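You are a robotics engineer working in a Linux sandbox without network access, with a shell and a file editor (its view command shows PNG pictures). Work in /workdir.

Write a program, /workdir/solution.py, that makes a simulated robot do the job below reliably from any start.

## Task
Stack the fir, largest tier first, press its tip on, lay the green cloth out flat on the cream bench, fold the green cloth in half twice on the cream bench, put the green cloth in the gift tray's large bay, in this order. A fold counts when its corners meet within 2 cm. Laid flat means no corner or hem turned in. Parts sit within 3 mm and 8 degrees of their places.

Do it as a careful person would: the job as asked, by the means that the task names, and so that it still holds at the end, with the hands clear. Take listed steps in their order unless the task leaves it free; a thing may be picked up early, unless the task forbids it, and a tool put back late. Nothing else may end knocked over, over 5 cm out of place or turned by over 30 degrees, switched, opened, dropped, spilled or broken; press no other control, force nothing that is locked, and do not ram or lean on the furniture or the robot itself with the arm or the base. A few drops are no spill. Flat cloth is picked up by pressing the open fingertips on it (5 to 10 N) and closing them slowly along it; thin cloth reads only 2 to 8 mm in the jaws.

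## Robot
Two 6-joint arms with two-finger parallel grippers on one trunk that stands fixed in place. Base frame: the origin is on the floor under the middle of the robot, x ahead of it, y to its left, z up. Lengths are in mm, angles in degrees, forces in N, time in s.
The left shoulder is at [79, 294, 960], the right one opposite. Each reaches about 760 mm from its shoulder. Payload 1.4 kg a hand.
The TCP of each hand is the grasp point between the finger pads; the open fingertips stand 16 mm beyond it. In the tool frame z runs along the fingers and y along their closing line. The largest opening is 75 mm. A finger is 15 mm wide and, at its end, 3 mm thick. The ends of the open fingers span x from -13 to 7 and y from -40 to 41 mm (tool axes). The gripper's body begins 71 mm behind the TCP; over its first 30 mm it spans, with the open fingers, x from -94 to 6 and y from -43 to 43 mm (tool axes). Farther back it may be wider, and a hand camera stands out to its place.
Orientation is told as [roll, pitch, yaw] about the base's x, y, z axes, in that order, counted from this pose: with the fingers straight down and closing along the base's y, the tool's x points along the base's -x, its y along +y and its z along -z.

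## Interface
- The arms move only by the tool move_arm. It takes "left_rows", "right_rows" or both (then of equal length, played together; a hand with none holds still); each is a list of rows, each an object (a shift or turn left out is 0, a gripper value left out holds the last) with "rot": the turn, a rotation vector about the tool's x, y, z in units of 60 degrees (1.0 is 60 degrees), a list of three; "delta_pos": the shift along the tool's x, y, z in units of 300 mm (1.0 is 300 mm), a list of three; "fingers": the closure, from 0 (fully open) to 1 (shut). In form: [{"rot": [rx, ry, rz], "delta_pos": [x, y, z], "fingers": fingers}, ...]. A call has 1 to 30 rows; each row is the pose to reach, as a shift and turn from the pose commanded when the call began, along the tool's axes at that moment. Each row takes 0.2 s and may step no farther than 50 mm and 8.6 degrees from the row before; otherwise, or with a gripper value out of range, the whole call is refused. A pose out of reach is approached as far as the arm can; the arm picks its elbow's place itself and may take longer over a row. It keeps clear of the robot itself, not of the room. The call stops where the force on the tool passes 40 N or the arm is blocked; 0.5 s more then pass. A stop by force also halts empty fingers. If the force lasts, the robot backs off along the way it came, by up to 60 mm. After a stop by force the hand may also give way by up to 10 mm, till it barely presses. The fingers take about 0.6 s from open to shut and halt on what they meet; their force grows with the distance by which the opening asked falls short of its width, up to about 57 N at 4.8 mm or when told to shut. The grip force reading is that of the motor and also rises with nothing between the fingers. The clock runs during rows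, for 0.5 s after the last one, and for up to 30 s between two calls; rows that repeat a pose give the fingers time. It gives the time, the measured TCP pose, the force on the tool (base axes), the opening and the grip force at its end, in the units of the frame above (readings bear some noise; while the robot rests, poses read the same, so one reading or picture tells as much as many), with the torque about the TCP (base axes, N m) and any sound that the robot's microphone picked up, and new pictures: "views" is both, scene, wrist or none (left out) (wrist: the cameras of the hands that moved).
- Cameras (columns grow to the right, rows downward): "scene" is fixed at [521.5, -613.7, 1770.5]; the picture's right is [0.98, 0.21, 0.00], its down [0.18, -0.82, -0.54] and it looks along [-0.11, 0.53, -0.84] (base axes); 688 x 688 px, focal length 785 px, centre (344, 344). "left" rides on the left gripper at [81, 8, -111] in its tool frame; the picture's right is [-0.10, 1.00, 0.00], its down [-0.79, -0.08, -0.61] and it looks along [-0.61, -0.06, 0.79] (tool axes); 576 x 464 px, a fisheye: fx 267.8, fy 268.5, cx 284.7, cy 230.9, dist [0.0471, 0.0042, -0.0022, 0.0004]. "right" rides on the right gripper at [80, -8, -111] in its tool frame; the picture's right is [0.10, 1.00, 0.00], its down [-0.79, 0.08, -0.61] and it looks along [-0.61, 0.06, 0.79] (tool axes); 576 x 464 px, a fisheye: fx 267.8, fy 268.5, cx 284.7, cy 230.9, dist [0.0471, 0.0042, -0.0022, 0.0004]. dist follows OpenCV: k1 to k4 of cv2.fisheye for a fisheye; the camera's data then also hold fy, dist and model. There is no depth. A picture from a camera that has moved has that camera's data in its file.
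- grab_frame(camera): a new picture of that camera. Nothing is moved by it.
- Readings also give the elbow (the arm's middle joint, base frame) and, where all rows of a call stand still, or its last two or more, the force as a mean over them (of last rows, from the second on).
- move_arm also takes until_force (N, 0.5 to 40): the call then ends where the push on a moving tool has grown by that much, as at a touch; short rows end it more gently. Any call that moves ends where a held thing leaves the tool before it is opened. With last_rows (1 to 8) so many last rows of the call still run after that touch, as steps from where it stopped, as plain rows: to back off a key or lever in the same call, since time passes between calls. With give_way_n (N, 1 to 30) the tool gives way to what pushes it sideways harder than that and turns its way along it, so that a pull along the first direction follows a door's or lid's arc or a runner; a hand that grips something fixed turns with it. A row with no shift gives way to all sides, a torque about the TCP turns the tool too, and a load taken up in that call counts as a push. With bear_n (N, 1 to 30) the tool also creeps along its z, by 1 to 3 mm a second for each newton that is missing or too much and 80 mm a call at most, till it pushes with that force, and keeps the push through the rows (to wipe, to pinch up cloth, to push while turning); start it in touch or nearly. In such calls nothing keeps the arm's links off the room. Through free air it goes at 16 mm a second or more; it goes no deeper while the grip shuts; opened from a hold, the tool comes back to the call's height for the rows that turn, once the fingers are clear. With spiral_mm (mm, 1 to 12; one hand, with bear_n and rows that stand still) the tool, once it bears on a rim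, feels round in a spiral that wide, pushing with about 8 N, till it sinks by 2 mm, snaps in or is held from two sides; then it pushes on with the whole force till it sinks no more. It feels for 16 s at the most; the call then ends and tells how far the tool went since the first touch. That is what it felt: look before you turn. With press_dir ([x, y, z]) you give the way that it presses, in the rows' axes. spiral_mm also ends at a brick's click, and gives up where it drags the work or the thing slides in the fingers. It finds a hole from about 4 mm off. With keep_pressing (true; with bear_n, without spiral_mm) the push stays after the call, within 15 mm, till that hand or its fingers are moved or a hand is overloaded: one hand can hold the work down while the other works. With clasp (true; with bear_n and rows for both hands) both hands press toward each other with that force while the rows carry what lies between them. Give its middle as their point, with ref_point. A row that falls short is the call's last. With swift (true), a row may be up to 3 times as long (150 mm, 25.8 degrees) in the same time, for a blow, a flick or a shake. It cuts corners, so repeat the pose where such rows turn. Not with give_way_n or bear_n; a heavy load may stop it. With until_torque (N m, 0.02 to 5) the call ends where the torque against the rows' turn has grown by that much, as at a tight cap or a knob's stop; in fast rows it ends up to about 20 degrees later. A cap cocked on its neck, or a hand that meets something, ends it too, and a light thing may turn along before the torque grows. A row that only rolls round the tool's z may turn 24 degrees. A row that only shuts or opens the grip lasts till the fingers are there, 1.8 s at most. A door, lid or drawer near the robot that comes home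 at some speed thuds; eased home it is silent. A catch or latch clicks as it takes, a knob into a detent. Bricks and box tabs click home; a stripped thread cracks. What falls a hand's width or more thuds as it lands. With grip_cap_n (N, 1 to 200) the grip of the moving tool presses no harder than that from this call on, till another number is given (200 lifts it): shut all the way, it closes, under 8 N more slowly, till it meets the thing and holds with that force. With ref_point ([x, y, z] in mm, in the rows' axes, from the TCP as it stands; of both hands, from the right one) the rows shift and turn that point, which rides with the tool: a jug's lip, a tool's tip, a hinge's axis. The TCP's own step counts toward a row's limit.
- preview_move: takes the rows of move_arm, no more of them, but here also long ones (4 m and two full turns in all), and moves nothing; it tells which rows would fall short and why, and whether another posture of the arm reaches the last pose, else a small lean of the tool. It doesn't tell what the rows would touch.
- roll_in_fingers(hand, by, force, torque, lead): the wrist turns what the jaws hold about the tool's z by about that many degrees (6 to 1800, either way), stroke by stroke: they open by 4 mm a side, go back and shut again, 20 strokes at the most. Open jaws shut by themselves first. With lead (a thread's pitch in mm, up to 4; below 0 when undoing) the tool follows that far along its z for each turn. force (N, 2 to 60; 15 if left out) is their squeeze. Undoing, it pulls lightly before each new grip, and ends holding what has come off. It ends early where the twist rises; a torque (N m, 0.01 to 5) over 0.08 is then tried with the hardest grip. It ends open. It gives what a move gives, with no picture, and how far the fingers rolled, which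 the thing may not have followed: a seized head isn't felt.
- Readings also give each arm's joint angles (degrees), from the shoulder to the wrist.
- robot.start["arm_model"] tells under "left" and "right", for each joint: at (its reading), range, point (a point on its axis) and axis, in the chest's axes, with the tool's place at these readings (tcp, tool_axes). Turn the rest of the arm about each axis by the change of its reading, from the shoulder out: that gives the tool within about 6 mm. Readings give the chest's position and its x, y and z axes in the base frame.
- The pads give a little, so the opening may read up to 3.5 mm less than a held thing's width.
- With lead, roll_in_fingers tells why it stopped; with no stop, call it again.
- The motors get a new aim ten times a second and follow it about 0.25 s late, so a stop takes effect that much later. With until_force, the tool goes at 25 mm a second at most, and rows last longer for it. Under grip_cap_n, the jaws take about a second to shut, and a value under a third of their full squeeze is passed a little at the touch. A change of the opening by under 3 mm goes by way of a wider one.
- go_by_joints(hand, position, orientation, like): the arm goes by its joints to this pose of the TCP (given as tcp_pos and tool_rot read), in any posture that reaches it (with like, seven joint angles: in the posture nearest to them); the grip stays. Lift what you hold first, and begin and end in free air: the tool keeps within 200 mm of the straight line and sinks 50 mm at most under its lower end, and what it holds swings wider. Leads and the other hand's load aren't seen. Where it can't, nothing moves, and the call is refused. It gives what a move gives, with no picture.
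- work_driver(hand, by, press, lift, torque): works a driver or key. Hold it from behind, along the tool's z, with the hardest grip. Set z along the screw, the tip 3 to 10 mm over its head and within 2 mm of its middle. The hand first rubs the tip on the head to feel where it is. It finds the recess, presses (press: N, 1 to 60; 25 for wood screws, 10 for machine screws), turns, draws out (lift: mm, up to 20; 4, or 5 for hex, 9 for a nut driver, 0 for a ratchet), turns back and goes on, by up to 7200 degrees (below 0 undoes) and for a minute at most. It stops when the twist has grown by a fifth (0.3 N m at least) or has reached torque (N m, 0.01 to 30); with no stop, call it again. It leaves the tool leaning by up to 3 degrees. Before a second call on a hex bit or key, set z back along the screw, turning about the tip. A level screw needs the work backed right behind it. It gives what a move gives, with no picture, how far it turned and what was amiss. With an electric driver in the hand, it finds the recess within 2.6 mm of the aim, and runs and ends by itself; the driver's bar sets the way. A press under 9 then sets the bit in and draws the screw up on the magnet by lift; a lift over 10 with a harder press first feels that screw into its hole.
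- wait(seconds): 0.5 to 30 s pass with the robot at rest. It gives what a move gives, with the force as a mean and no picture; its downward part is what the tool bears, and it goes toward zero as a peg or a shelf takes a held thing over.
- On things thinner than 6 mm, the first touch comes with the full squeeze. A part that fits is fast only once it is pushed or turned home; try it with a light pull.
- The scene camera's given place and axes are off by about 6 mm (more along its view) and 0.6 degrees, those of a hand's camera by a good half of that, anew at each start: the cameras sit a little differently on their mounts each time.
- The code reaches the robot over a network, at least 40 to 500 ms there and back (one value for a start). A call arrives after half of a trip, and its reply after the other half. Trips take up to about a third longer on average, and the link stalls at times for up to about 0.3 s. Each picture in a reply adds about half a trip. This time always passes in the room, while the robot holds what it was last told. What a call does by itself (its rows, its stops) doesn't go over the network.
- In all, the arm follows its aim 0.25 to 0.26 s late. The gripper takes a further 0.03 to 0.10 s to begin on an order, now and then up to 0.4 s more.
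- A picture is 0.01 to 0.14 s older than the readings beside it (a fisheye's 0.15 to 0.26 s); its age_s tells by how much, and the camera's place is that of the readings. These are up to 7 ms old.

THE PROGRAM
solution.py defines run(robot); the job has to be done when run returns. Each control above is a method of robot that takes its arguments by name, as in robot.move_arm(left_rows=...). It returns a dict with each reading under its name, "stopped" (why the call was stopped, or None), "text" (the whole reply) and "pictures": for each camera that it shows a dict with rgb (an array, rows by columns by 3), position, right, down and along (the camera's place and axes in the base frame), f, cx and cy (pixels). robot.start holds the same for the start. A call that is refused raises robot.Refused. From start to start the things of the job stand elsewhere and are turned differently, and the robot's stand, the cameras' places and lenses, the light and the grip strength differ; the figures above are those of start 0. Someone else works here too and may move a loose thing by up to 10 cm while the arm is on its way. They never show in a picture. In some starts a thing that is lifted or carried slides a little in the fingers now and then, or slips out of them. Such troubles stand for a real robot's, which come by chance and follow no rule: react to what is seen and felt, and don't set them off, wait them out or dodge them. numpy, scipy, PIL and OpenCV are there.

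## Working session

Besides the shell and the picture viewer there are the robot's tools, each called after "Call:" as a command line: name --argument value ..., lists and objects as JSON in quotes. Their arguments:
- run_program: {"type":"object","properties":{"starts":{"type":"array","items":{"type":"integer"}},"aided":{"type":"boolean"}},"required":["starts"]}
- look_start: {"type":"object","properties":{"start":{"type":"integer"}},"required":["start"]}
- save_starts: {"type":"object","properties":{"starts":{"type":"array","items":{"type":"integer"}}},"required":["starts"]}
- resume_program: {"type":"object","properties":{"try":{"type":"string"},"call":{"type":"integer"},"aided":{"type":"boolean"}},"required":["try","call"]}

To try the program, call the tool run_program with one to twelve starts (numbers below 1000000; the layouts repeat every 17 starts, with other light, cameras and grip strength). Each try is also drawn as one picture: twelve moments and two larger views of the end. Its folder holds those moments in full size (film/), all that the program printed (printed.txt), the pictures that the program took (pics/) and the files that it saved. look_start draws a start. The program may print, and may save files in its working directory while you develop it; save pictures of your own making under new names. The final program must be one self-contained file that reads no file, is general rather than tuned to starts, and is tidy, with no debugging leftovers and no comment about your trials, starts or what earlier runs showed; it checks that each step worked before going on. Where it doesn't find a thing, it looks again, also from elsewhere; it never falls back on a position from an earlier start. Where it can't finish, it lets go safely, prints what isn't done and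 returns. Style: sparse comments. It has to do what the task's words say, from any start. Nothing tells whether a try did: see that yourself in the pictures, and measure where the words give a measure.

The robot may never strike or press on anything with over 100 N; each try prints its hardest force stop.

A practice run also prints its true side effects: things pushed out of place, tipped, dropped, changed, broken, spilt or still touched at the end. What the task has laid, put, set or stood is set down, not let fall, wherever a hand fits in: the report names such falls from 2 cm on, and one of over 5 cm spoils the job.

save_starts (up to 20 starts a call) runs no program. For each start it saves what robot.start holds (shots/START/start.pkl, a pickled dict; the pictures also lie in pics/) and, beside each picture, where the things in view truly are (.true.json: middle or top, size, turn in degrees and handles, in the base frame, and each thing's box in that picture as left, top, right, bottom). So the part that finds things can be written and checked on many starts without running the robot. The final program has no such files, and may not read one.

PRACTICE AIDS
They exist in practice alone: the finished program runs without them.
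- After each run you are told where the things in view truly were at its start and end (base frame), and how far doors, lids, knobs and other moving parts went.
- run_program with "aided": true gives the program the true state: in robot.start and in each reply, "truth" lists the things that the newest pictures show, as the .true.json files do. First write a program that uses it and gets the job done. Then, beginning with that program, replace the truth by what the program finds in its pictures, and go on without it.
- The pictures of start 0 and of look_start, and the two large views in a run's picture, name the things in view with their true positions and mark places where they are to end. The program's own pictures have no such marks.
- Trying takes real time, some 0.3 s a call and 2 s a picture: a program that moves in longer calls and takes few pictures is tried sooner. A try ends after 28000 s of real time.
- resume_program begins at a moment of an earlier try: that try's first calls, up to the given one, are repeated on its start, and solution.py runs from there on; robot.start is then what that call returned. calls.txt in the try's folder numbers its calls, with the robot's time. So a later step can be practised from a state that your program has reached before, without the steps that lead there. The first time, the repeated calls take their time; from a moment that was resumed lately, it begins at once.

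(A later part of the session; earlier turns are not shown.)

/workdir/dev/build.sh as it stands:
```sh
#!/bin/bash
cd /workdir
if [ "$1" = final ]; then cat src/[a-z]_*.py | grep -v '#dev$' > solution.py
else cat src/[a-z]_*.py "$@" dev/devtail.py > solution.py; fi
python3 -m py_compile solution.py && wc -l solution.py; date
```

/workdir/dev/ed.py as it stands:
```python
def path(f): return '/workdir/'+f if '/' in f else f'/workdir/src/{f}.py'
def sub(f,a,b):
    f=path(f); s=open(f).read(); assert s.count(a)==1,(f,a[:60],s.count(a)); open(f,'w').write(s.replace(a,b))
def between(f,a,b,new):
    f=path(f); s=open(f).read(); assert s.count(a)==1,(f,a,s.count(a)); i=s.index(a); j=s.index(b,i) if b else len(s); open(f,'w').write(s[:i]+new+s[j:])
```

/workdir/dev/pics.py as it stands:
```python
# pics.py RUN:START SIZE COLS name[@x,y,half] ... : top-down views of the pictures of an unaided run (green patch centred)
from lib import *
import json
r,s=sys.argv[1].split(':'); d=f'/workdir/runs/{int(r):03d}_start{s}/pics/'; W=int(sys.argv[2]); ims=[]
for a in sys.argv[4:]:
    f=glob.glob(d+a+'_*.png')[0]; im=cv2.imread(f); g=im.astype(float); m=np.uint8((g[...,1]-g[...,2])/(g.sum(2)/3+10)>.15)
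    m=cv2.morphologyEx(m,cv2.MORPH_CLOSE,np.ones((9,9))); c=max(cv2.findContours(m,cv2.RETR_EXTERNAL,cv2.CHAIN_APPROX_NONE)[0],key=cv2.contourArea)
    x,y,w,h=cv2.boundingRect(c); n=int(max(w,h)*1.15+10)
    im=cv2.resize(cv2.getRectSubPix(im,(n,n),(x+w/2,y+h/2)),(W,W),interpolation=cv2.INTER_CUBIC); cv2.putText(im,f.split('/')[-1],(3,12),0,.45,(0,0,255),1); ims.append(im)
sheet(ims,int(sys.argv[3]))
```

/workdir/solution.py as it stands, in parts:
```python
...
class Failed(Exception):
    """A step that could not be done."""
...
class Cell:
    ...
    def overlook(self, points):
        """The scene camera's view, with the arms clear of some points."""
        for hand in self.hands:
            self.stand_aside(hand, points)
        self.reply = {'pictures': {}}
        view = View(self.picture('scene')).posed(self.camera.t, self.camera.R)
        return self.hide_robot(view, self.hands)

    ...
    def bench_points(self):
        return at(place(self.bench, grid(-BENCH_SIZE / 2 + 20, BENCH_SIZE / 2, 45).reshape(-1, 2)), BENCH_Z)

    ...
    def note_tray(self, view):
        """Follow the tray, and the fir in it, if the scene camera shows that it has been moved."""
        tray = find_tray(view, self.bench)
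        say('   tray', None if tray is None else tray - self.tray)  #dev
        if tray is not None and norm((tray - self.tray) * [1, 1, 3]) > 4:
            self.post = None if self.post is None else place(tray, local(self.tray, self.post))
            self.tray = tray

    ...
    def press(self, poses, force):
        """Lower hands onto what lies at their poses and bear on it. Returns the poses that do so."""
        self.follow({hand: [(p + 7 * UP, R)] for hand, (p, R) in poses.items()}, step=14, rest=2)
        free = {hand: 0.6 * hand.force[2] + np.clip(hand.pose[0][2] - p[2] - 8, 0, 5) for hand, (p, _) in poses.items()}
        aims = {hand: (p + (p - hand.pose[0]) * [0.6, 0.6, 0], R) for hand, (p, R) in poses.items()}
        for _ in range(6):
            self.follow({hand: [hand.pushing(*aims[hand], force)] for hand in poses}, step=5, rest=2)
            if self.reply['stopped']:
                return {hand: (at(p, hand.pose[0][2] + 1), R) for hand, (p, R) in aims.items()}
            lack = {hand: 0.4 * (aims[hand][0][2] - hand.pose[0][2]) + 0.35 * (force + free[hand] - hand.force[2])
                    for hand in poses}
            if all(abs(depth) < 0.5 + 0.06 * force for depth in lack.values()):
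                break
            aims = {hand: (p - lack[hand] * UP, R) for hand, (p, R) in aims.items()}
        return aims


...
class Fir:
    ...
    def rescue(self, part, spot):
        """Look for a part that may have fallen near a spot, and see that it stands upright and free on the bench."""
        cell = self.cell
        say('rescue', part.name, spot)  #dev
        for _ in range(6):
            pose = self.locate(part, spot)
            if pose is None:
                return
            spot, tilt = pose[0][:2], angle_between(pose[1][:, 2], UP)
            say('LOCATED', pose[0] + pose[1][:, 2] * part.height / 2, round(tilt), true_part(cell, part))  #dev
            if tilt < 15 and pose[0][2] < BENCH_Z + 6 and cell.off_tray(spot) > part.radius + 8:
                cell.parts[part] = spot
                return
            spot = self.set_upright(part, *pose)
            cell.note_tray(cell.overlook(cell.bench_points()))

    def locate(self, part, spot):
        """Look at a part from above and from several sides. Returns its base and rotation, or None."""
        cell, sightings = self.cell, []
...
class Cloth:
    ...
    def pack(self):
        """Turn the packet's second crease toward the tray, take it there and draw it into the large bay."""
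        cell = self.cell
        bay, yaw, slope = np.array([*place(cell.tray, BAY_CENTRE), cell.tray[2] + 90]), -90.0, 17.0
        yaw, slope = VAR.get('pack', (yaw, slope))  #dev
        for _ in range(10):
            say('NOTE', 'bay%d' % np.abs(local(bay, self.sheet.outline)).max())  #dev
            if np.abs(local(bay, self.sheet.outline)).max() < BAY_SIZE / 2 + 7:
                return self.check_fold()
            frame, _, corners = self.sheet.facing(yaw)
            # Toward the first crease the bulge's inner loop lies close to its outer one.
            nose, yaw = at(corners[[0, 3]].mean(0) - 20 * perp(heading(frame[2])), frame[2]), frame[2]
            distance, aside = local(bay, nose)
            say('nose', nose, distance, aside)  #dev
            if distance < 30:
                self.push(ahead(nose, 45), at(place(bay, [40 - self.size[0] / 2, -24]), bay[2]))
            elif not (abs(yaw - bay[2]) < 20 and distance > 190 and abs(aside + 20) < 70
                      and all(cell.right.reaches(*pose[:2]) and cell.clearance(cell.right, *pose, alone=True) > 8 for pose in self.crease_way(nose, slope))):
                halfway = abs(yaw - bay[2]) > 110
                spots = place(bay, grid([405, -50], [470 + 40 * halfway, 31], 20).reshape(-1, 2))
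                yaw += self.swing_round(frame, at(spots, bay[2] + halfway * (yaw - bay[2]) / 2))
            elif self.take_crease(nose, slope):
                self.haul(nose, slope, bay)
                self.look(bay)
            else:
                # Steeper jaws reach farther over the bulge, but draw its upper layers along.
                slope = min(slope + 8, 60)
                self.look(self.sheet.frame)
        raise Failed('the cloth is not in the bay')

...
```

```bash
cd /workdir/dev; python3 - <<'E'
from ed import *
sub('e_fir',"""        for _ in range(6):
            pose = self.locate""","""        for _ in range(10):
            pose = self.locate""")
sub('e_fir',"""            cell.note_tray(cell.overlook(cell.bench_points()))

    def locate""","""            cell.note_tray(cell.overlook(cell.bench_points()))
        raise Failed(f'the fallen {part.name} cannot be set upright')

    def locate""")
E
cd ..; cp -r src dev/src_v29; dev/build.sh final; cp solution.py dev/final_v29.py; diff dev/final_v28.py solution.py
```

```text
2281 solution.py
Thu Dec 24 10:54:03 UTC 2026
1392c1392
<         for _ in range(6):
---
>         for _ in range(10):
1401a1402
>         raise Failed(f'the fallen {part.name} cannot be set upright')
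2155c2156,2158
<         rim, end = BAY_SIZE / 2, CREASE_BITE - self.size[0] / 2 - 9
---
>         # Thinly filled jaws hold less of the bulge, so the packet trails farther behind them.
>         depth = CREASE_BITE - np.clip(8 * (2.2 - hand.width), 0, 7)
>         rim, end = BAY_SIZE / 2, depth - self.size[0] / 2 - 9
2159c2162
<             z = np.interp(s, [end, end + 40, rim - 50, rim + 30, start - 30, start], [23, 41, 52, 52, 25, 18])
---
>             z = np.interp(s, [end, end + 40, rim - 50, rim + 30, start - 30, start], [26, 42, 52, 52, 25, 18])
```

Call:
run_program --starts '[300,301,302,303,304,305,306,307,308,309,310,330]'

```text
start 300: the program ran to its end; ended at 621 s after 287 calls; force stops 0; side effects: none; picture: runs/075_start300/film.png
truly, at the start (base frame, mm): largest fir tier middle [266.0, -36.0, 748.0], turned 132.0 degrees; large fir tier middle [360.0, -103.0, 748.0], turned -87.0 degrees; middle fir tier middle [615.0, -72.0, 748.0], turned 130.0 degrees; small fir tier middle [507.0, -109.0, 748.0], turned -55.0 degrees; smallest fir tier middle [513.0, -31.0, 748.0], turned 56.0 degrees; fir tip middle [370.0, -17.0, 755.0], turned 168.0 degrees; green cloth middle [514.0, 241.0, 742.0], its own corners [[328.0, 344.0, 741.0], [593.0, 229.0, 742.0], [717.0, 161.0, 741.0], [556.0, 278.0, 741.0]], 65% lying open; cream bench top [507.0, 5.0, 740.0], turned -90.0 degrees; gift tray's large bay top [482.0, -290.0, 745.0], turned -90.0 degrees; fir tree foot middle [317.0, -240.0, 809.0], turned -90.0 degrees; gift tray middle [432.0, -290.0, 755.0], turned -90.0 degrees
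truly, at the end (base frame, mm): largest fir tier middle [319.0, -242.0, 787.0], turned 106.0 degrees; large fir tier middle [319.0, -242.0, 804.0], turned -105.0 degrees; middle fir tier middle [319.0, -242.0, 821.0], turned 159.0 degrees; small fir tier middle [319.0, -242.0, 838.0], turned -105.0 degrees; smallest fir tier middle [319.0, -242.0, 855.0], turned -22.0 degrees; fir tip middle [318.0, -242.0, 880.0], turned 117.0 degrees; green cloth middle [501.0, -289.0, 749.0], its own corners [[427.0, -204.0, 746.0], [426.0, -187.0, 746.0], [428.0, -195.0, 747.0], [475.0, -205.0, 764.0]], 29% lying open; cream bench top [507.0, 5.0, 740.0], turned -90.0 degrees; gift tray's large bay top [482.0, -290.0, 745.0], turned -90.0 degrees; fir tree foot middle [318.0, -241.0, 809.0], turned -90.0 degrees; gift tray middle [432.0, -290.0, 755.0], turned -90.0 degrees

start 301: the program ran to its end; ended at 634 s after 292 calls; force stops 0; side effects: none; picture: runs/075_start301/film.png
truly, at the start (base frame, mm): largest fir tier middle [412.0, -43.0, 748.0], turned 80.0 degrees; large fir tier middle [508.0, -81.0, 748.0], turned 107.0 degrees; middle fir tier middle [310.0, -87.0, 748.0], turned -36.0 degrees; small fir tier middle [646.0, -115.0, 748.0], turned -69.0 degrees; smallest fir tier middle [495.0, 1.0, 748.0], turned 158.0 degrees; fir tip middle [341.0, -5.0, 755.0], turned 101.0 degrees; green cloth middle [459.0, 219.0, 742.0], its own corners [[281.0, 335.0, 741.0], [537.0, 201.0, 742.0], [656.0, 125.0, 741.0], [504.0, 253.0, 741.0]], 65% lying open; cream bench top [507.0, 5.0, 740.0], turned -90.0 degrees; gift tray's large bay top [482.0, -290.0, 745.0], turned -90.0 degrees; fir tree foot middle [317.0, -240.0, 809.0],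 turned -90.0 degrees; gift tray middle [432.0, -290.0, 755.0], turned -90.0 degrees
truly, at the end (base frame, mm): largest fir tier middle [317.0, -241.0, 787.0], turned 7.0 degrees; large fir tier middle [317.0, -241.0, 804.0], turned 46.0 degrees; middle fir tier middle [317.0, -241.0, 821.0], turned -82.0 degrees; small fir tier middle [317.0, -241.0, 838.0], turned -175.0 degrees; smallest fir tier middle [317.0, -241.0, 855.0], turned 87.0 degrees; fir tip middle [317.0, -241.0, 880.0], turned 51.0 degrees; green cloth middle [492.0, -292.0, 748.0], its own corners [[429.0, -194.0, 746.0], [427.0, -197.0, 746.0], [430.0, -198.0, 748.0], [424.0, -206.0, 749.0]], 26% lying open; cream bench top [507.0, 5.0, 740.0], turned -90.0 degrees; gift tray's large bay top [482.0, -290.0, 745.0], turned -90.0 degrees; fir tree foot middle [317.0, -241.0, 809.0], turned -89.0 degrees; gift tray middle [432.0, -290.0, 755.0], turned -90.0 degrees

start 302: the program ran to its end; ended at 561 s after 260 calls; force stops 0; side effects: none; picture: runs/075_start302/film.png
truly, at the start (base frame, mm): largest fir tier middle [333.0, -121.0, 748.0], turned -88.0 degrees; large fir tier middle [541.0, -78.0, 748.0], turned 85.0 degrees; middle fir tier middle [263.0, -8.0, 748.0], turned -1.0 degrees; small fir tier middle [352.0, -41.0, 748.0], turned 48.0 degrees; smallest fir tier middle [480.0, 8.0, 748.0], turned 116.0 degrees; fir tip middle [393.0, -120.0, 755.0], turned 9.0 degrees; green cloth middle [378.0, 235.0, 742.0], its own corners [[210.0, 365.0, 741.0], [454.0, 210.0, 742.0], [566.0, 125.0, 741.0], [426.0, 264.0, 741.0]], 65% lying open; cream bench top [457.0, 5.0, 740.0], turned -90.0 degrees; gift tray's large bay top [432.0, -290.0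, 745.0], turned -90.0 degrees; fir tree foot middle [267.0, -240.0, 809.0], turned -90.0 degrees; gift tray middle [382.0, -290.0, 755.0], turned -90.0 degrees
truly, at the end (base frame, mm): largest fir tier middle [267.0, -243.0, 787.0], turned -146.0 degrees; large fir tier middle [267.0, -243.0, 804.0], turned 15.0 degrees; middle fir tier middle [267.0, -243.0, 821.0], turned -30.0 degrees; small fir tier middle [267.0, -243.0, 838.0], turned 1.0 degrees; smallest fir tier middle [267.0, -242.0, 855.0], turned 35.0 degrees; fir tip middle [267.0, -242.0, 880.0], turned -13.0 degrees; green cloth middle [439.0, -288.0, 748.0], its own corners [[365.0, -197.0, 746.0], [364.0, -199.0, 746.0], [375.0, -196.0, 748.0], [370.0, -203.0, 749.0]], 28% lying open; cream bench top [457.0, 5.0, 740.0], turned -90.0 degrees; gift tray's large bay top [432.0, -290.0, 745.0], turned -90.0 degrees; fir tree foot middle [267.0, -242.0, 809.0], turned -90.0 degrees; gift tray middle [382.0, -290.0, 755.0], turned -90.0 degrees

start 303: the program ran to its end; ended at 763 s after 340 calls; force stops 0; side effects: none; picture: runs/075_start303/film.png
truly, at the start (base frame, mm): largest fir tier middle [437.0, -62.0, 748.0], turned 166.0 degrees; large fir tier middle [665.0, -67.0, 748.0], turned 126.0 degrees; middle fir tier middle [244.0, -120.0, 748.0], turned 87.0 degrees; small fir tier middle [312.0, -40.0, 748.0], turned 161.0 degrees; smallest fir tier middle [513.0, -63.0, 748.0], turned 153.0 degrees; fir tip middle [573.0, -62.0, 755.0], turned -71.0 degrees; green cloth middle [457.0, 208.0, 742.0], its own corners [[320.0, 371.0, 741.0], [526.0, 168.0, 742.0], [617.0, 61.0, 741.0], [509.0, 228.0, 741.0]], 64% lying open; cream bench top [507.0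, 5.0, 740.0], turned -90.0 degrees; gift tray's large bay top [482.0, -290.0, 745.0], turned -90.0 degrees; fir tree foot middle [317.0, -240.0, 809.0], turned -90.0 degrees; gift tray middle [432.0, -290.0, 755.0], turned -90.0 degrees
truly, at the end (base frame, mm): largest fir tier middle [317.0, -242.0, 787.0], turned 125.0 degrees; large fir tier middle [317.0, -242.0, 804.0], turned 84.0 degrees; middle fir tier middle [317.0, -242.0, 821.0], turned 102.0 degrees; small fir tier middle [317.0, -242.0, 838.0], turned 125.0 degrees; smallest fir tier middle [317.0, -242.0, 855.0], turned 86.0 degrees; fir tip middle [317.0, -241.0, 879.0], turned 155.0 degrees; green cloth middle [479.0, -291.0, 748.0], its own corners [[407.0, -204.0, 746.0], [405.0, -205.0, 746.0], [401.0, -206.0, 747.0], [398.0, -216.0, 749.0]], 27% lying open; cream bench top [507.0, 5.0, 740.0], turned -90.0 degrees; gift tray's large bay top [482.0, -290.0, 745.0], turned -90.0 degrees; fir tree foot middle [317.0, -241.0, 809.0], turned -90.0 degrees; gift tray middle [432.0, -290.0, 755.0], turned -90.0 degrees

start 304: the program ran to its end; ended at 696 s after 314 calls; force stops 0; side effects: none; picture: runs/075_start304/film.png
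truly, at the start (base frame, mm): largest fir tier middle [401.0, -59.0, 748.0], turned -110.0 degrees; large fir tier middle [649.0, 44.0, 748.0], turned -144.0 degrees; middle fir tier middle [311.0, -34.0, 748.0], turned 90.0 degrees; small fir tier middle [550.0, 18.0, 748.0], turned -8.0 degrees; smallest fir tier middle [448.0, 33.0, 748.0], turned 122.0 degrees; fir tip middle [616.0, -71.0, 755.0], turned -136.0 degrees; green cloth middle [543.0, 253.0, 742.0], its own corners [[351.0, 344.0, 741.0], [623.0, 245.0, 742.0], [750.0, 186.0, 741.0], [583.0, 292.0, 741.0]], 65% lying open; cream bench top [557.0, 55.0, 740.0], turned -90.0 degrees; gift tray's large bay top [532.0, -240.0, 745.0], turned -90.0 degrees; fir tree foot middle [367.0, -190.0, 809.0], turned -90.0 degrees; gift tray middle [482.0, -240.0, 755.0], turned -90.0 degrees
truly, at the end (base frame, mm): largest fir tier middle [367.0, -192.0, 787.0], turned -111.0 degrees; large fir tier middle [366.0, -192.0, 804.0], turned 151.0 degrees; middle fir tier middle [367.0, -192.0, 821.0], turned 75.0 degrees; small fir tier middle [366.0, -192.0, 838.0], turned -3.0 degrees; smallest fir tier middle [366.0, -192.0, 855.0], turned 62.0 degrees; fir tip middle [367.0, -192.0, 880.0], turned 170.0 degrees; green cloth middle [533.0, -235.0, 748.0], its own corners [[464.0, -143.0, 746.0], [462.0, -143.0, 746.0], [465.0, -145.0, 748.0], [461.0, -153.0, 749.0]], 27% lying open; cream bench top [557.0, 55.0, 740.0], turned -90.0 degrees; gift tray's large bay top [532.0, -241.0, 745.0], turned -90.0 degrees; fir tree foot middle [367.0, -192.0, 809.0], turned -90.0 degrees; gift tray middle [482.0, -241.0, 755.0], turned -90.0 degrees

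start 305: the program ran to its end; ended at 871 s after 338 calls; force stops 0; side effects: none; picture: runs/075_start305/film.png
truly, at the start (base frame, mm): largest fir tier middle [330.0, -145.0, 748.0], turned 59.0 degrees; large fir tier middle [505.0, -100.0, 748.0], turned -123.0 degrees; middle fir tier middle [244.0, -79.0, 748.0], turned -62.0 degrees; small fir tier middle [335.0, -59.0, 748.0], turned 7.0 degrees; smallest fir tier middle [427.0, -69.0, 748.0], turned -146.0 degrees; fir tip middle [202.0, -183.0, 755.0], turned -64.0 degrees; green cloth middle [446.0, 168.0, 742.0], its own corners [[269.0, 287.0, 741.0], [523.0, 149.0, 742.0], [640.0, 70.0, 741.0], [491.0, 201.0, 741.0]], 64% lying open; cream bench top [457.0, -45.0, 740.0], turned -90.0 degrees; gift tray's large bay top [432.0, -340.0, 745.0], turned -90.0 degrees; fir tree foot middle [267.0, -290.0, 809.0], turned -90.0 degrees; gift tray middle [382.0, -340.0, 755.0], turned -90.0 degrees
truly, at the end (base frame, mm): largest fir tier middle [267.0, -290.0, 787.0], turned 21.0 degrees; large fir tier middle [267.0, -290.0, 804.0], turned -177.0 degrees; middle fir tier middle [267.0, -290.0, 821.0], turned -90.0 degrees; small fir tier middle [267.0, -290.0, 838.0], turned -32.0 degrees; smallest fir tier middle [267.0, -290.0, 855.0], turned 155.0 degrees; fir tip middle [267.0, -290.0, 880.0], turned 69.0 degrees; green cloth middle [443.0, -341.0, 748.0], its own corners [[376.0, -246.0, 746.0], [375.0, -247.0, 746.0], [378.0, -250.0, 747.0], [373.0, -255.0, 748.0]], 26% lying open; cream bench top [457.0, -45.0, 740.0], turned -90.0 degrees; gift tray's large bay top [432.0, -340.0, 745.0], turned -90.0 degrees; fir tree foot middle [267.0, -290.0, 809.0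], turned -90.0 degrees; gift tray middle [382.0, -340.0, 755.0], turned -90.0 degrees

start 306: the program ran to its end; ended at 665 s after 289 calls; force stops 0; side effects: none; picture: runs/075_start306/film.png
truly, at the start (base frame, mm): largest fir tier middle [271.0, 13.0, 748.0], turned 148.0 degrees; large fir tier middle [526.0, -22.0, 748.0], turned -95.0 degrees; middle fir tier middle [359.0, 57.0, 748.0], turned -61.0 degrees; small fir tier middle [607.0, -56.0, 748.0], turned -74.0 degrees; smallest fir tier middle [395.0, -83.0, 748.0], turned -167.0 degrees; fir tip middle [454.0, -74.0, 755.0], turned 111.0 degrees; green cloth middle [484.0, 314.0, 742.0], its own corners [[339.0, 470.0, 741.0], [555.0, 278.0, 742.0], [652.0, 176.0, 741.0], [537.0, 335.0, 741.0]], 65% lying open; cream bench top [507.0, 55.0, 740.0], turned -90.0 degrees; gift tray's large bay top [482.0, -240.0, 745.0], turned -90.0 degrees; fir tree foot middle [317.0, -190.0, 809.0], turned -90.0 degrees; gift tray middle [432.0, -240.0, 755.0], turned -90.0 degrees
truly, at the end (base frame, mm): largest fir tier middle [318.0, -192.0, 787.0], turned 110.0 degrees; large fir tier middle [318.0, -192.0, 804.0], turned -162.0 degrees; middle fir tier middle [318.0, -192.0, 821.0], turned -121.0 degrees; small fir tier middle [318.0, -192.0, 838.0], turned -131.0 degrees; smallest fir tier middle [318.0, -192.0, 855.0], turned 151.0 degrees; fir tip middle [317.0, -192.0, 879.0], turned 75.0 degrees; green cloth middle [487.0, -239.0, 748.0], its own corners [[418.0, -146.0, 746.0], [416.0, -148.0, 746.0], [420.0, -148.0, 748.0], [416.0, -155.0, 749.0]], 26% lying open; cream bench top [507.0, 55.0, 740.0], turned -90.0 degrees; gift tray's large bay top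 [482.0, -240.0, 745.0], turned -90.0 degrees; fir tree foot middle [317.0, -192.0, 809.0], turned -90.0 degrees; gift tray middle [432.0, -240.0, 755.0], turned -90.0 degrees

start 307: the program ran to its end; ended at 657 s after 264 calls; force stops 0; side effects: none; picture: runs/075_start307/film.png
truly, at the start (base frame, mm): largest fir tier middle [375.0, -70.0, 748.0], turned -91.0 degrees; large fir tier middle [572.0, -104.0, 748.0], turned 12.0 degrees; middle fir tier middle [238.0, -157.0, 748.0], turned -81.0 degrees; small fir tier middle [218.0, -70.0, 748.0], turned -119.0 degrees; smallest fir tier middle [432.0, -144.0, 748.0], turned -145.0 degrees; fir tip middle [357.0, -156.0, 755.0], turned 7.0 degrees; green cloth middle [472.0, 143.0, 742.0], its own corners [[288.0, 251.0, 741.0], [550.0, 129.0, 742.0], [672.0, 55.0, 741.0], [516.0, 178.0, 741.0]], 65% lying open; cream bench top [457.0, -45.0, 740.0], turned -90.0 degrees; gift tray's large bay top [432.0, -340.0, 745.0], turned -90.0 degrees; fir tree foot middle [267.0, -290.0, 809.0], turned -90.0 degrees; gift tray middle [382.0, -340.0, 755.0], turned -90.0 degrees
truly, at the end (base frame, mm): largest fir tier middle [271.0, -284.0, 787.0], turned -135.0 degrees; large fir tier middle [271.0, -284.0, 804.0], turned -67.0 degrees; middle fir tier middle [271.0, -284.0, 821.0], turned -87.0 degrees; small fir tier middle [270.0, -285.0, 838.0], turned -90.0 degrees; smallest fir tier middle [271.0, -284.0, 855.0], turned 176.0 degrees; fir tip middle [271.0, -285.0, 879.0], turned -16.0 degrees; green cloth middle [434.0, -335.0, 748.0], its own corners [[363.0, -243.0, 746.0], [362.0, -245.0, 746.0], [366.0, -244.0, 749.0], [363.0, -249.0, 749.0]], 27% lying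 open; cream bench top [457.0, -45.0, 740.0], turned -90.0 degrees; gift tray's large bay top [432.0, -340.0, 745.0], turned -90.0 degrees; fir tree foot middle [271.0, -285.0, 809.0], turned -90.0 degrees; gift tray middle [382.0, -340.0, 755.0], turned -90.0 degrees

start 308: the program ran to its end; ended at 577 s after 276 calls; force stops 0; side effects: none; picture: runs/075_start308/film.png
truly, at the start (base frame, mm): largest fir tier middle [478.0, -87.0, 748.0], turned 127.0 degrees; large fir tier middle [691.0, -71.0, 748.0], turned -129.0 degrees; middle fir tier middle [393.0, -137.0, 748.0], turned 168.0 degrees; small fir tier middle [556.0, -177.0, 748.0], turned -100.0 degrees; smallest fir tier middle [566.0, -78.0, 748.0], turned 65.0 degrees; fir tip middle [331.0, -121.0, 755.0], turned -26.0 degrees; green cloth middle [519.0, 178.0, 742.0], its own corners [[338.0, 290.0, 741.0], [597.0, 162.0, 742.0], [717.0, 88.0, 741.0], [563.0, 213.0, 741.0]], 65% lying open; cream bench top [557.0, -45.0, 740.0], turned -90.0 degrees; gift tray's large bay top [532.0, -340.0, 745.0], turned -90.0 degrees; fir tree foot middle [367.0, -290.0, 809.0], turned -90.0 degrees; gift tray middle [482.0, -340.0, 755.0], turned -90.0 degrees
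truly, at the end (base frame, mm): largest fir tier middle [368.0, -290.0, 787.0], turned 72.0 degrees; large fir tier middle [368.0, -290.0, 804.0], turned 165.0 degrees; middle fir tier middle [368.0, -290.0, 821.0], turned -126.0 degrees; small fir tier middle [368.0, -290.0, 838.0], turned -151.0 degrees; smallest fir tier middle [368.0, -290.0, 855.0], turned 3.0 degrees; fir tip middle [368.0, -290.0, 879.0], turned -37.0 degrees; green cloth middle [538.0, -338.0, 748.0], its own corners [[470.0, -243.0, 746.0], [469.0, -246.0, 746.0], [475.0, -247.0, 748.0], [469.0, -252.0, 749.0]], 27% lying open; cream bench top [557.0, -45.0, 740.0], turned -90.0 degrees; gift tray's large bay top [532.0, -340.0, 745.0], turned -90.0 degrees; fir tree foot middle [368.0, -290.0, 809.0], turned -90.0 degrees; gift tray middle [482.0, -340.0, 755.0], turned -90.0 degrees

start 309: the program ran to its end; ended at 561 s after 264 calls; force stops 0; side effects: none; picture: runs/075_start309/film.png
truly, at the start (base frame, mm): largest fir tier middle [432.0, -137.0, 748.0], turned -89.0 degrees; large fir tier middle [564.0, -148.0, 748.0], turned -126.0 degrees; middle fir tier middle [327.0, -132.0, 748.0], turned 52.0 degrees; small fir tier middle [583.0, -225.0, 748.0], turned -55.0 degrees; smallest fir tier middle [685.0, -131.0, 748.0], turned 111.0 degrees; fir tip middle [463.0, -201.0, 755.0], turned -3.0 degrees; green cloth middle [538.0, 130.0, 742.0], its own corners [[334.0, 189.0, 741.0], [617.0, 135.0, 742.0], [753.0, 97.0, 741.0], [573.0, 173.0, 741.0]], 65% lying open; cream bench top [557.0, -95.0, 740.0], turned -90.0 degrees; gift tray's large bay top [532.0, -390.0, 745.0], turned -90.0 degrees; fir tree foot middle [367.0, -340.0,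 809.0], turned -90.0 degrees; gift tray middle [482.0, -390.0, 755.0], turned -90.0 degrees
truly, at the end (base frame, mm): largest fir tier middle [367.0, -340.0, 787.0], turned -121.0 degrees; large fir tier middle [367.0, -340.0, 804.0], turned 169.0 degrees; middle fir tier middle [367.0, -340.0, 821.0], turned 31.0 degrees; small fir tier middle [367.0, -340.0, 838.0], turned -119.0 degrees; smallest fir tier middle [366.0, -340.0, 855.0], turned 40.0 degrees; fir tip middle [367.0, -341.0, 880.0], turned -23.0 degrees; green cloth middle [544.0, -388.0, 748.0], its own corners [[480.0, -291.0, 746.0], [477.0, -295.0, 746.0], [484.0, -292.0, 748.0], [480.0, -298.0, 748.0]], 27% lying open; cream bench top [557.0, -95.0, 740.0], turned -90.0 degrees; gift tray's large bay top [532.0, -390.0, 745.0], turned -90.0 degrees; fir tree foot middle [366.0, -340.0, 809.0], turned -90.0 degrees; gift tray middle [482.0, -390.0, 755.0], turned -90.0 degrees

start 310: the program ran to its end; ended at 587 s after 262 calls; force stops 0; side effects: none; picture: runs/075_start310/film.png
truly, at the start (base frame, mm): largest fir tier middle [334.0, -164.0, 748.0], turned -70.0 degrees; large fir tier middle [597.0, -58.0, 748.0], turned 154.0 degrees; middle fir tier middle [245.0, -145.0, 748.0], turned 63.0 degrees; small fir tier middle [486.0, -80.0, 748.0], turned 93.0 degrees; smallest fir tier middle [414.0, -61.0, 748.0], turned -105.0 degrees; fir tip middle [256.0, -76.0, 755.0], turned 159.0 degrees; green cloth middle [432.0, 202.0, 742.0], its own corners [[277.0, 347.0, 741.0], [506.0, 171.0, 742.0], [609.0, 76.0, 741.0], [483.0, 227.0, 741.0]], 65% lying open; cream bench top [457.0, -45.0, 740.0], turned -90.0 degrees; gift tray's large bay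 top [432.0, -340.0, 745.0], turned -90.0 degrees; fir tree foot middle [267.0, -290.0, 809.0], turned -90.0 degrees; gift tray middle [382.0, -340.0, 755.0], turned -90.0 degrees
truly, at the end (base frame, mm): largest fir tier middle [265.0, -292.0, 787.0], turned -105.0 degrees; large fir tier middle [265.0, -292.0, 804.0], turned 77.0 degrees; middle fir tier middle [265.0, -292.0, 821.0], turned 45.0 degrees; small fir tier middle [266.0, -292.0, 838.0], turned 16.0 degrees; smallest fir tier middle [265.0, -292.0, 855.0], turned -169.0 degrees; fir tip middle [266.0, -292.0, 879.0], turned 115.0 degrees; green cloth middle [440.0, -341.0, 748.0], its own corners [[367.0, -253.0, 746.0], [364.0, -255.0, 746.0], [370.0, -254.0, 748.0], [366.0, -259.0, 749.0]], 27% lying open; cream bench top [457.0, -45.0, 740.0], turned -90.0 degrees; gift tray's large bay top [432.0, -340.0, 745.0], turned -90.0 degrees; fir tree foot middle [266.0, -292.0, 809.0], turned -90.0 degrees; gift tray middle [382.0, -340.0, 755.0], turned -90.0 degrees

start 330: the program ran to its end; ended at 723 s after 312 calls; force stops 0; side effects: none; picture: runs/075_start330/film.png
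truly, at the start (base frame, mm): largest fir tier middle [641.0, -30.0, 748.0], turned -56.0 degrees; large fir tier middle [544.0, 17.0, 748.0], turned 99.0 degrees; middle fir tier middle [354.0, -75.0, 748.0], turned 154.0 degrees; small fir tier middle [446.0, 55.0, 748.0], turned 50.0 degrees; smallest fir tier middle [513.0, -57.0, 748.0], turned 66.0 degrees; fir tip middle [325.0, 54.0, 755.0], turned -18.0 degrees; green cloth middle [519.0, 316.0, 742.0], its own corners [[353.0, 448.0, 741.0], [595.0, 290.0, 742.0], [705.0, 203.0, 741.0], [567.0, 345.0, 741.0]], 65% lying open; cream bench top [557.0, 55.0, 740.0], turned -90.0 degrees; gift tray's large bay top [532.0, -240.0, 745.0], turned -90.0 degrees; fir tree foot middle [367.0, -190.0, 809.0], turned -90.0 degrees; gift tray middle [482.0, -240.0, 755.0], turned -90.0 degrees
truly, at the end (base frame, mm): largest fir tier middle [368.0, -190.0, 787.0], turned -77.0 degrees; large fir tier middle [368.0, -190.0, 804.0], turned 9.0 degrees; middle fir tier middle [367.0, -191.0, 821.0], turned 146.0 degrees; small fir tier middle [368.0, -191.0, 838.0], turned -4.0 degrees; smallest fir tier middle [367.0, -191.0, 855.0], turned 16.0 degrees; fir tip middle [368.0, -191.0, 880.0], turned -71.0 degrees; green cloth middle [531.0, -239.0, 748.0], its own corners [[456.0, -153.0, 746.0], [455.0, -154.0, 746.0], [452.0, -154.0, 747.0], [450.0, -163.0, 749.0]], 27% lying open; cream bench top [557.0, 55.0, 740.0], turned -90.0 degrees; gift tray's large bay top [532.0, -240.0, 745.0], turned -90.0 degrees; fir tree foot middle [368.0, -191.0, 809.0], turned -90.0 degrees; gift tray middle [482.0, -240.0, 755.0], turned -90.0 degrees
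```

```bash
cd /workdir/dev; cat ../runs/075_start*/printed.txt; P=$(ls ../runs/075_start300/pics | grep png | tail -20 | cut -c1-3 | tr '\n' ' '); python3 pics.py 75:300 280 5 $P
```

```text
(no output)
```

View /workdir/dev/a.jpg

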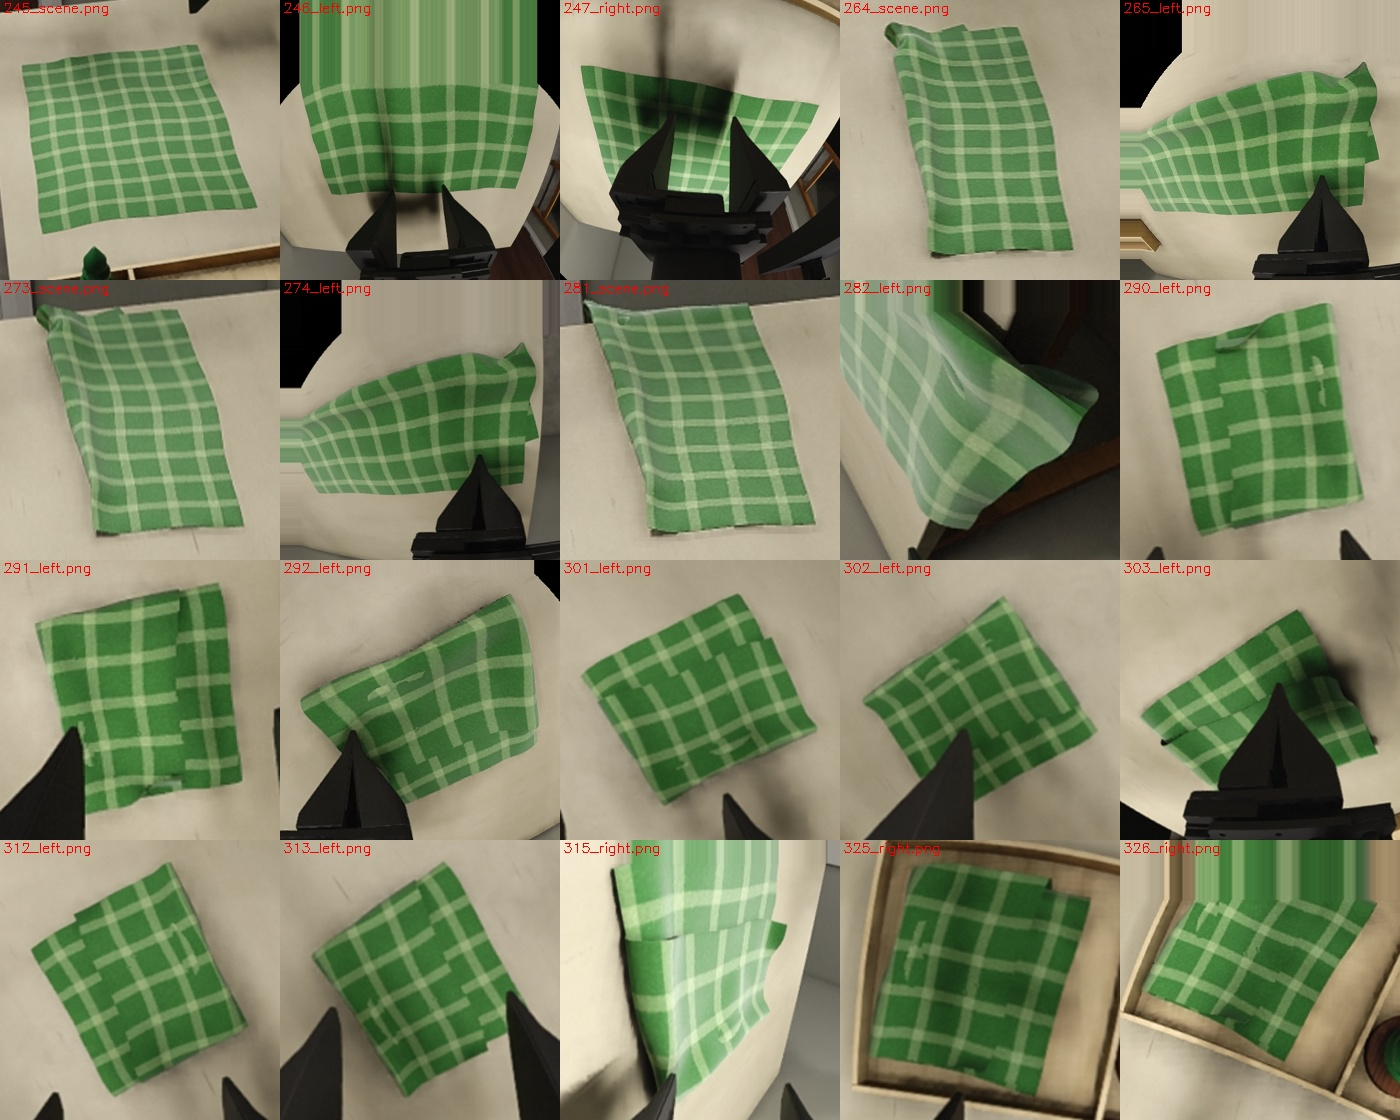

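```bash
cd /workdir/dev; sed -n 208,238p ../runs/075_start300/calls.txt | tr '\n' ';'; echo; for r in 59 60 63 64 65 66 67 68 69 71 74; do python3 rep.py $r 900 | sed -n "s/^\([0-9]*\) .*|f \(.*\)|g.*/$r:\1 \2/p"; done > f1.txt; wc -l f1.txt; python3 - <<'E'
import re,numpy as np
W=[]
for l in open('f1.txt'):
    w=re.findall(r'w([\d.-]+)/([\d.-]+)',l); e=re.findall(r'\[(\d+),(\d+)\]',l); c=re.findall(r'chk([+-]\d+)([+-]\d+),(-?\d+)',l)
    if not w or not e or not c: print('??',l.strip()); continue
    r=[*map(float,w[-1]),*map(float,e[-1]),*map(float,c[-1])]; W.append(r)
    if max(r[2:4])>9 or max(r[:2])>2.1 or min(r[:2])<1.5 or len(w)>1: print(l.strip())
W=np.array(W); print(np.percentile(W,[0,5,50,95,100],axis=0))
E
cat state.py
```

```text
208 393.6 s move_arm;209 395.2 s move_arm;210 399.9 s move_arm;211 400.1 s grab_frame;212 405.2 s move_arm;213 411.1 s move_arm;214 413.0 s move_arm;215 414.6 s move_arm;216 415.8 s move_arm;217 416.9 s move_arm;218 418.1 s move_arm;219 419.3 s move_arm;220 420.5 s move_arm;221 425.7 s move_arm;222 431.1 s move_arm;223 436.4 s move_arm;224 437.7 s move_arm;225 440.1 s move_arm;226 443.3 s move_arm;227 448.3 s move_arm;228 448.6 s grab_frame;229 451.5 s move_arm;230 453.3 s move_arm;231 454.6 s move_arm;232 455.8 s move_arm;233 458.2 s move_arm;234 460.4 s move_arm;235 461.8 s move_arm;236 463.8 s move_arm;237 463.9 s grab_frame;238 466.7 s move_arm;
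120 f1.txt
59:145 w1.9/2.2 [4,5] chk-1+2,2
63:185 S [0.95] w1.3/2.0 [3,4] chk-1-1,3
68:241 w2.2/1.9 [3,6] chk-1+3,4
69:245 S [0.96 z15] stretch29 True [1.0 z7] w1.9/1.9 [10,2] chk+4+0,2
71:266 w0.0/2.0 [0.94] |d S [0.94] S [0.78] S [0.92] [1.0 z10] hol0,15 |d S [0.92] [0.98 z12] stretch15 True [0.98 z7] hol-4,0 |d S [0.88] [1.0 z13] hol1,-15 w1.8/2.0 [5,1] chk+0+6,3
[[ 1.3  1.6  0.   1.  -5.  -4.   2. ]
 [ 1.7  1.7  0.   1.  -2.  -1.   2. ]
 [ 1.9  1.9  2.   4.  -1.   3.   3. ]
 [ 2.   2.   5.   6.   0.   5.   5. ]
 [ 2.2  2.2 10.   7.   4.   6.   7. ]]
# state.py SRC RUN:START:CALL ... -> dev/blob.py with the program's state at these calls (replayed offline)
import sys,glob,pickle,base64,zlib,numpy as np
src=sys.argv[1]; G={'__name__':'x'}
for f in sorted(glob.glob(src+'/[a-z]_*.py')): exec(compile(open(f).read(),f,'exec'),G)
exec(open(glob.glob(src+'/xlib.py')[0] if glob.glob(src+'/xlib.py') else '/workdir/dev/xlib.py').read(),G)
for n in 'say stash step trace'.split(): G[n]=lambda *a,**k:None
G['seen']=lambda *a,**k:None
class Stop(BaseException): pass
class Fake:
    class Refused(Exception): pass
    def __init__(s,log,n): s.log,s.n,s.k,s.start,s.truth=log,n,0,log[0][2],{}
    def __getattr__(s,name):
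        def call(**kw):
            if s.k>=s.n: raise Stop
            while name!='grab_frame' and s.log[s.k+1][0]=='grab_frame': s.k+=1
            if name=='go_by_joints' and s.log[s.k+1][0]!=name: raise s.Refused
            s.k+=1; assert s.log[s.k][0]==name,(s.k,name,s.log[s.k][0])
            r=s.log[s.k][2]; return {**r,'pictures':dict(r['pictures'])}
        return call
try: B={}; exec(open('/workdir/dev/blob.py').read().split('\ndef ')[0],B); out=B['STATES']
except FileNotFoundError: out={}
for a in sys.argv[2:]:
    r,st,n=map(int,a.split(':')); log=pickle.load(open(f'/workdir/runs/{r:03d}_start{st}/log.pkl','rb'))
    try: G['run'](Fake(log,n))
    except Stop as e:
        tb=e.__traceback__; L={}
        while tb: L[tb.tb_frame.f_code.co_name]=dict(tb.tb_frame.f_locals); tb=tb.tb_next
    cell,cloth=L['run']['cell'],L['run']['cloth']
    plain=lambda d:{k:v for k,v in d.items() if isinstance(v,(int,float,np.ndarray,np.number,tuple,str)) and k not in('hands',)}
    S=dict(name=a,cell=plain(cell.__dict__),cam=(cell.camera.t,cell.camera.R),hands=[h.__dict__ for h in cell.hands],cloth=plain(cloth.__dict__),sheet=cloth.sheet and {k:v for k,v in cloth.sheet.__dict__.items() if k!='flaps'},L={k:plain(v) for k,v in L.items() if k not in('<module>','call','drive','follow')})
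    out[a]=S; print(a,list(L),{k:list(v) for k,v in S['L'].items()})
open('/workdir/dev/blob.py','w').write(f'''import pickle,base64,zlib
STATES=pickle.loads(zlib.decompress(base64.b64decode({base64.b64encode(zlib.compress(pickle.dumps(out)))!r})))
def restore(robot):
    cell = Cell(robot); cloth = Cloth(cell)
    S = min(STATES.values(), key=lambda S: sum(norm(h['reading'][0] - g.reading[0]) for h, g in zip(S['hands'], cell.hands)))
    cell.__dict__.update(S['cell']); cell.camera = cell.camera.posed(*S['cam']); cloth.__dict__.update(S['cloth']); cell.reply = {{'pictures': {{}}}}
    for h, g in zip(S['hands'], cell.hands): g.__dict__.update(h)
    if S['sheet']: cloth.sheet = Sheet.__new__(Sheet); cloth.sheet.__dict__.update(S['sheet'])
    for h in cell.hands: h.aim, h.adrift, h.gap = h.reading, True, h.width
    say('RESTORED', S['name'])
    return cell, cloth, S['L']
''')
```

```bash
cd /workdir; sed -n 186,229p runs/075_start300/calls.txt | cut -d' ' -f1,2,4 | tr '\n' ';'; ls runs/075_start300/pics | grep png | tail -34 | tr '\n' ' '; cat > solution.py <<'E'
import numpy as np, cv2
def run(robot):
    s = robot.start
    print({k: v for k, v in s.items() if k.startswith(('left', 'right')) and 'joint' not in k})
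    def shot(tag):
        for c in ('left', 'scene', 'right'):
            robot.grab_frame(camera=c)
    shot('a')
    from scipy.spatial.transform import Rotation
    for rise in (25, 60, 90):
        rows = {}
        for h in ('left', 'right'):
            R = Rotation.from_euler('xyz', s[h + '_tool_rot'], degrees=True).as_matrix() @ np.diag([-1., 1, -1])
            rows[h + '_rows'] = [{'delta_pos': (R.T @ [0, 0, rise * t] / 300).tolist()} for t in (.25, .5, .75, 1, 1, 1)]
        r = robot.move_arm(**rows); print(r['left_grip_width'], r['right_grip_width'])
        shot('b')
E
```

```text
186 348.1 move_arm;187 349.3 move_arm;188 351.7 move_arm;189 353.8 move_arm;190 356.1 move_arm;191 358.9 move_arm;192 361.1 move_arm;193 363.3 move_arm;194 364.7 move_arm;195 366.3 move_arm;196 368.7 move_arm;197 373.5 move_arm;198 373.6 grab_frame;199 379.8 move_arm;200 382.7 move_arm;201 384.5 move_arm;202 386.1 move_arm;203 387.3 move_arm;204 388.5 move_arm;205 389.6 move_arm;206 390.8 move_arm;207 392.0 move_arm;208 393.6 move_arm;209 395.2 move_arm;210 399.9 move_arm;211 400.1 grab_frame;212 405.2 move_arm;213 411.1 move_arm;214 413.0 move_arm;215 414.6 move_arm;216 415.8 move_arm;217 416.9 move_arm;218 418.1 move_arm;219 419.3 move_arm;220 420.5 move_arm;221 425.7 move_arm;222 431.1 move_arm;223 436.4 move_arm;224 437.7 move_arm;225 440.1 move_arm;226 443.3 move_arm;227 448.3 move_arm;228 448.6 grab_frame;229 451.5 move_arm;169_left.png 170_right.png 182_scene.png 183_right.png 184_left.png 200_scene.png 201_right.png 202_left.png 213_scene.png 214_right.png 215_left.png 231_scene.png 232_right.png 233_left.png 245_scene.png 246_left.png 247_right.png 264_scene.png 265_left.png 273_scene.png 274_left.png 281_scene.png 282_left.png 290_left.png 291_left.png 292_left.png 301_left.png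 302_left.png 303_left.png 312_left.png 313_left.png 315_right.png 325_right.png 326_right.png 
```

Call:
resume_program --try "075_start300" --call 221 --aided true

```text
start 300: the program ran to its end; ended at 433 s after 15 calls; force stops 0; side effects: play cloth is still touched; picture: runs/076_start300/film.png
truly, at the start (base frame, mm): largest fir tier middle [266.0, -36.0, 748.0], turned 132.0 degrees; large fir tier middle [360.0, -103.0, 748.0], turned -87.0 degrees; middle fir tier middle [615.0, -72.0, 748.0], turned 130.0 degrees; small fir tier middle [507.0, -109.0, 748.0], turned -55.0 degrees; smallest fir tier middle [513.0, -31.0, 748.0], turned 56.0 degrees; fir tip middle [370.0, -17.0, 755.0], turned 168.0 degrees; green cloth middle [514.0, 241.0, 742.0], its own corners [[328.0, 344.0, 741.0], [593.0, 229.0, 742.0], [717.0, 161.0, 741.0], [556.0, 278.0, 741.0]], 65% lying open; cream bench top [507.0, 5.0, 740.0], turned -90.0 degrees; gift tray's large bay top [482.0, -290.0, 745.0], turned -90.0 degrees; fir tree foot middle [317.0, -240.0, 809.0], turned -90.0 degrees; gift tray middle [432.0, -290.0, 755.0], turned -90.0 degrees
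truly, at the end (base frame, mm): largest fir tier middle [319.0, -242.0, 787.0], turned 106.0 degrees; large fir tier middle [319.0, -242.0, 804.0], turned -105.0 degrees; middle fir tier middle [319.0, -242.0, 821.0], turned 159.0 degrees; small fir tier middle [319.0, -242.0, 838.0], turned -105.0 degrees; smallest fir tier middle [319.0, -242.0, 855.0], turned -22.0 degrees; fir tip middle [318.0, -241.0, 880.0], turned 117.0 degrees; green cloth middle [413.0, 119.0, 851.0], its own corners [[415.0, -65.0, 781.0], [421.0, -78.0, 778.0], [411.0, 301.0, 778.0], [399.0, 309.0, 809.0]], 15% lying open; cream bench top [507.0, 5.0, 740.0], turned -90.0 degrees; gift tray's large bay top [482.0, -290.0, 745.0], turned -90.0 degrees; fir tree foot middle [318.0, -241.0, 809.0], turned -90.0 degrees; gift tray middle [432.0, -290.0, 755.0], turned -90.0 degrees
{'left_tcp_pos': [415.8, 275.1, 759.1], 'left_tool_rot': [-5.3, -0.2, 90.8], 'left_wrist_force': [-0.3, -0.7, 9.1], 'left_ft_torque': [0.02, 0.06, 0.0], 'left_grip_width': 1.5, 'left_gripper_force': 52.3, 'left_elbow': [221.1, 308.9, 1182.9], 'right_tcp_pos': [411.9, -48.5, 756.8], 'right_tool_rot': [-1.0, -3.6, 93.2], 'right_wrist_force': [1.4, 3.1, 8.6], 'right_ft_torque': [-0.01, 0.02, -0.04], 'right_grip_width': 1.9, 'right_gripper_force': 51.8, 'right_elbow': [235.0, -156.1, 1125.0]}
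1.5 1.9
1.5 1.9
1.5 1.9
```

```bash
cd /workdir; cp dev/final_v29.py solution.py; ls runs/076_start300/pics | grep png | tail -14 | tr '\n' ' '; python3 - <<'E'
import cv2,glob,numpy as np
fs=sorted(glob.glob('/workdir/runs/076_start300/pics/*.png'))[-12:]
fs=[fs[i] for i in (0,3,6,9,2,5,8,11)]+['/workdir/runs/075_start300/pics/'+n for n in ('246_left.png','247_right.png')]
ims=[]
for f in fs:
    im=cv2.imread(f)[100:400,110:460]; cv2.putText(im,f.split('/')[-1][:-4],(3,12),0,.42,(0,0,255),1); ims.append(im)
ims=[ims[8]]+ims[:4]+[ims[9]]+ims[4:8]
cv2.imwrite('dev/a.jpg',np.vstack([np.hstack(ims[i:i+5]) for i in range(0,10,5)]))
E
```

```text
264_left.png 265_scene.png 266_right.png 268_left.png 269_scene.png 270_right.png 272_left.png 273_scene.png 274_right.png 276_left.png 277_scene.png 278_right.png 
```

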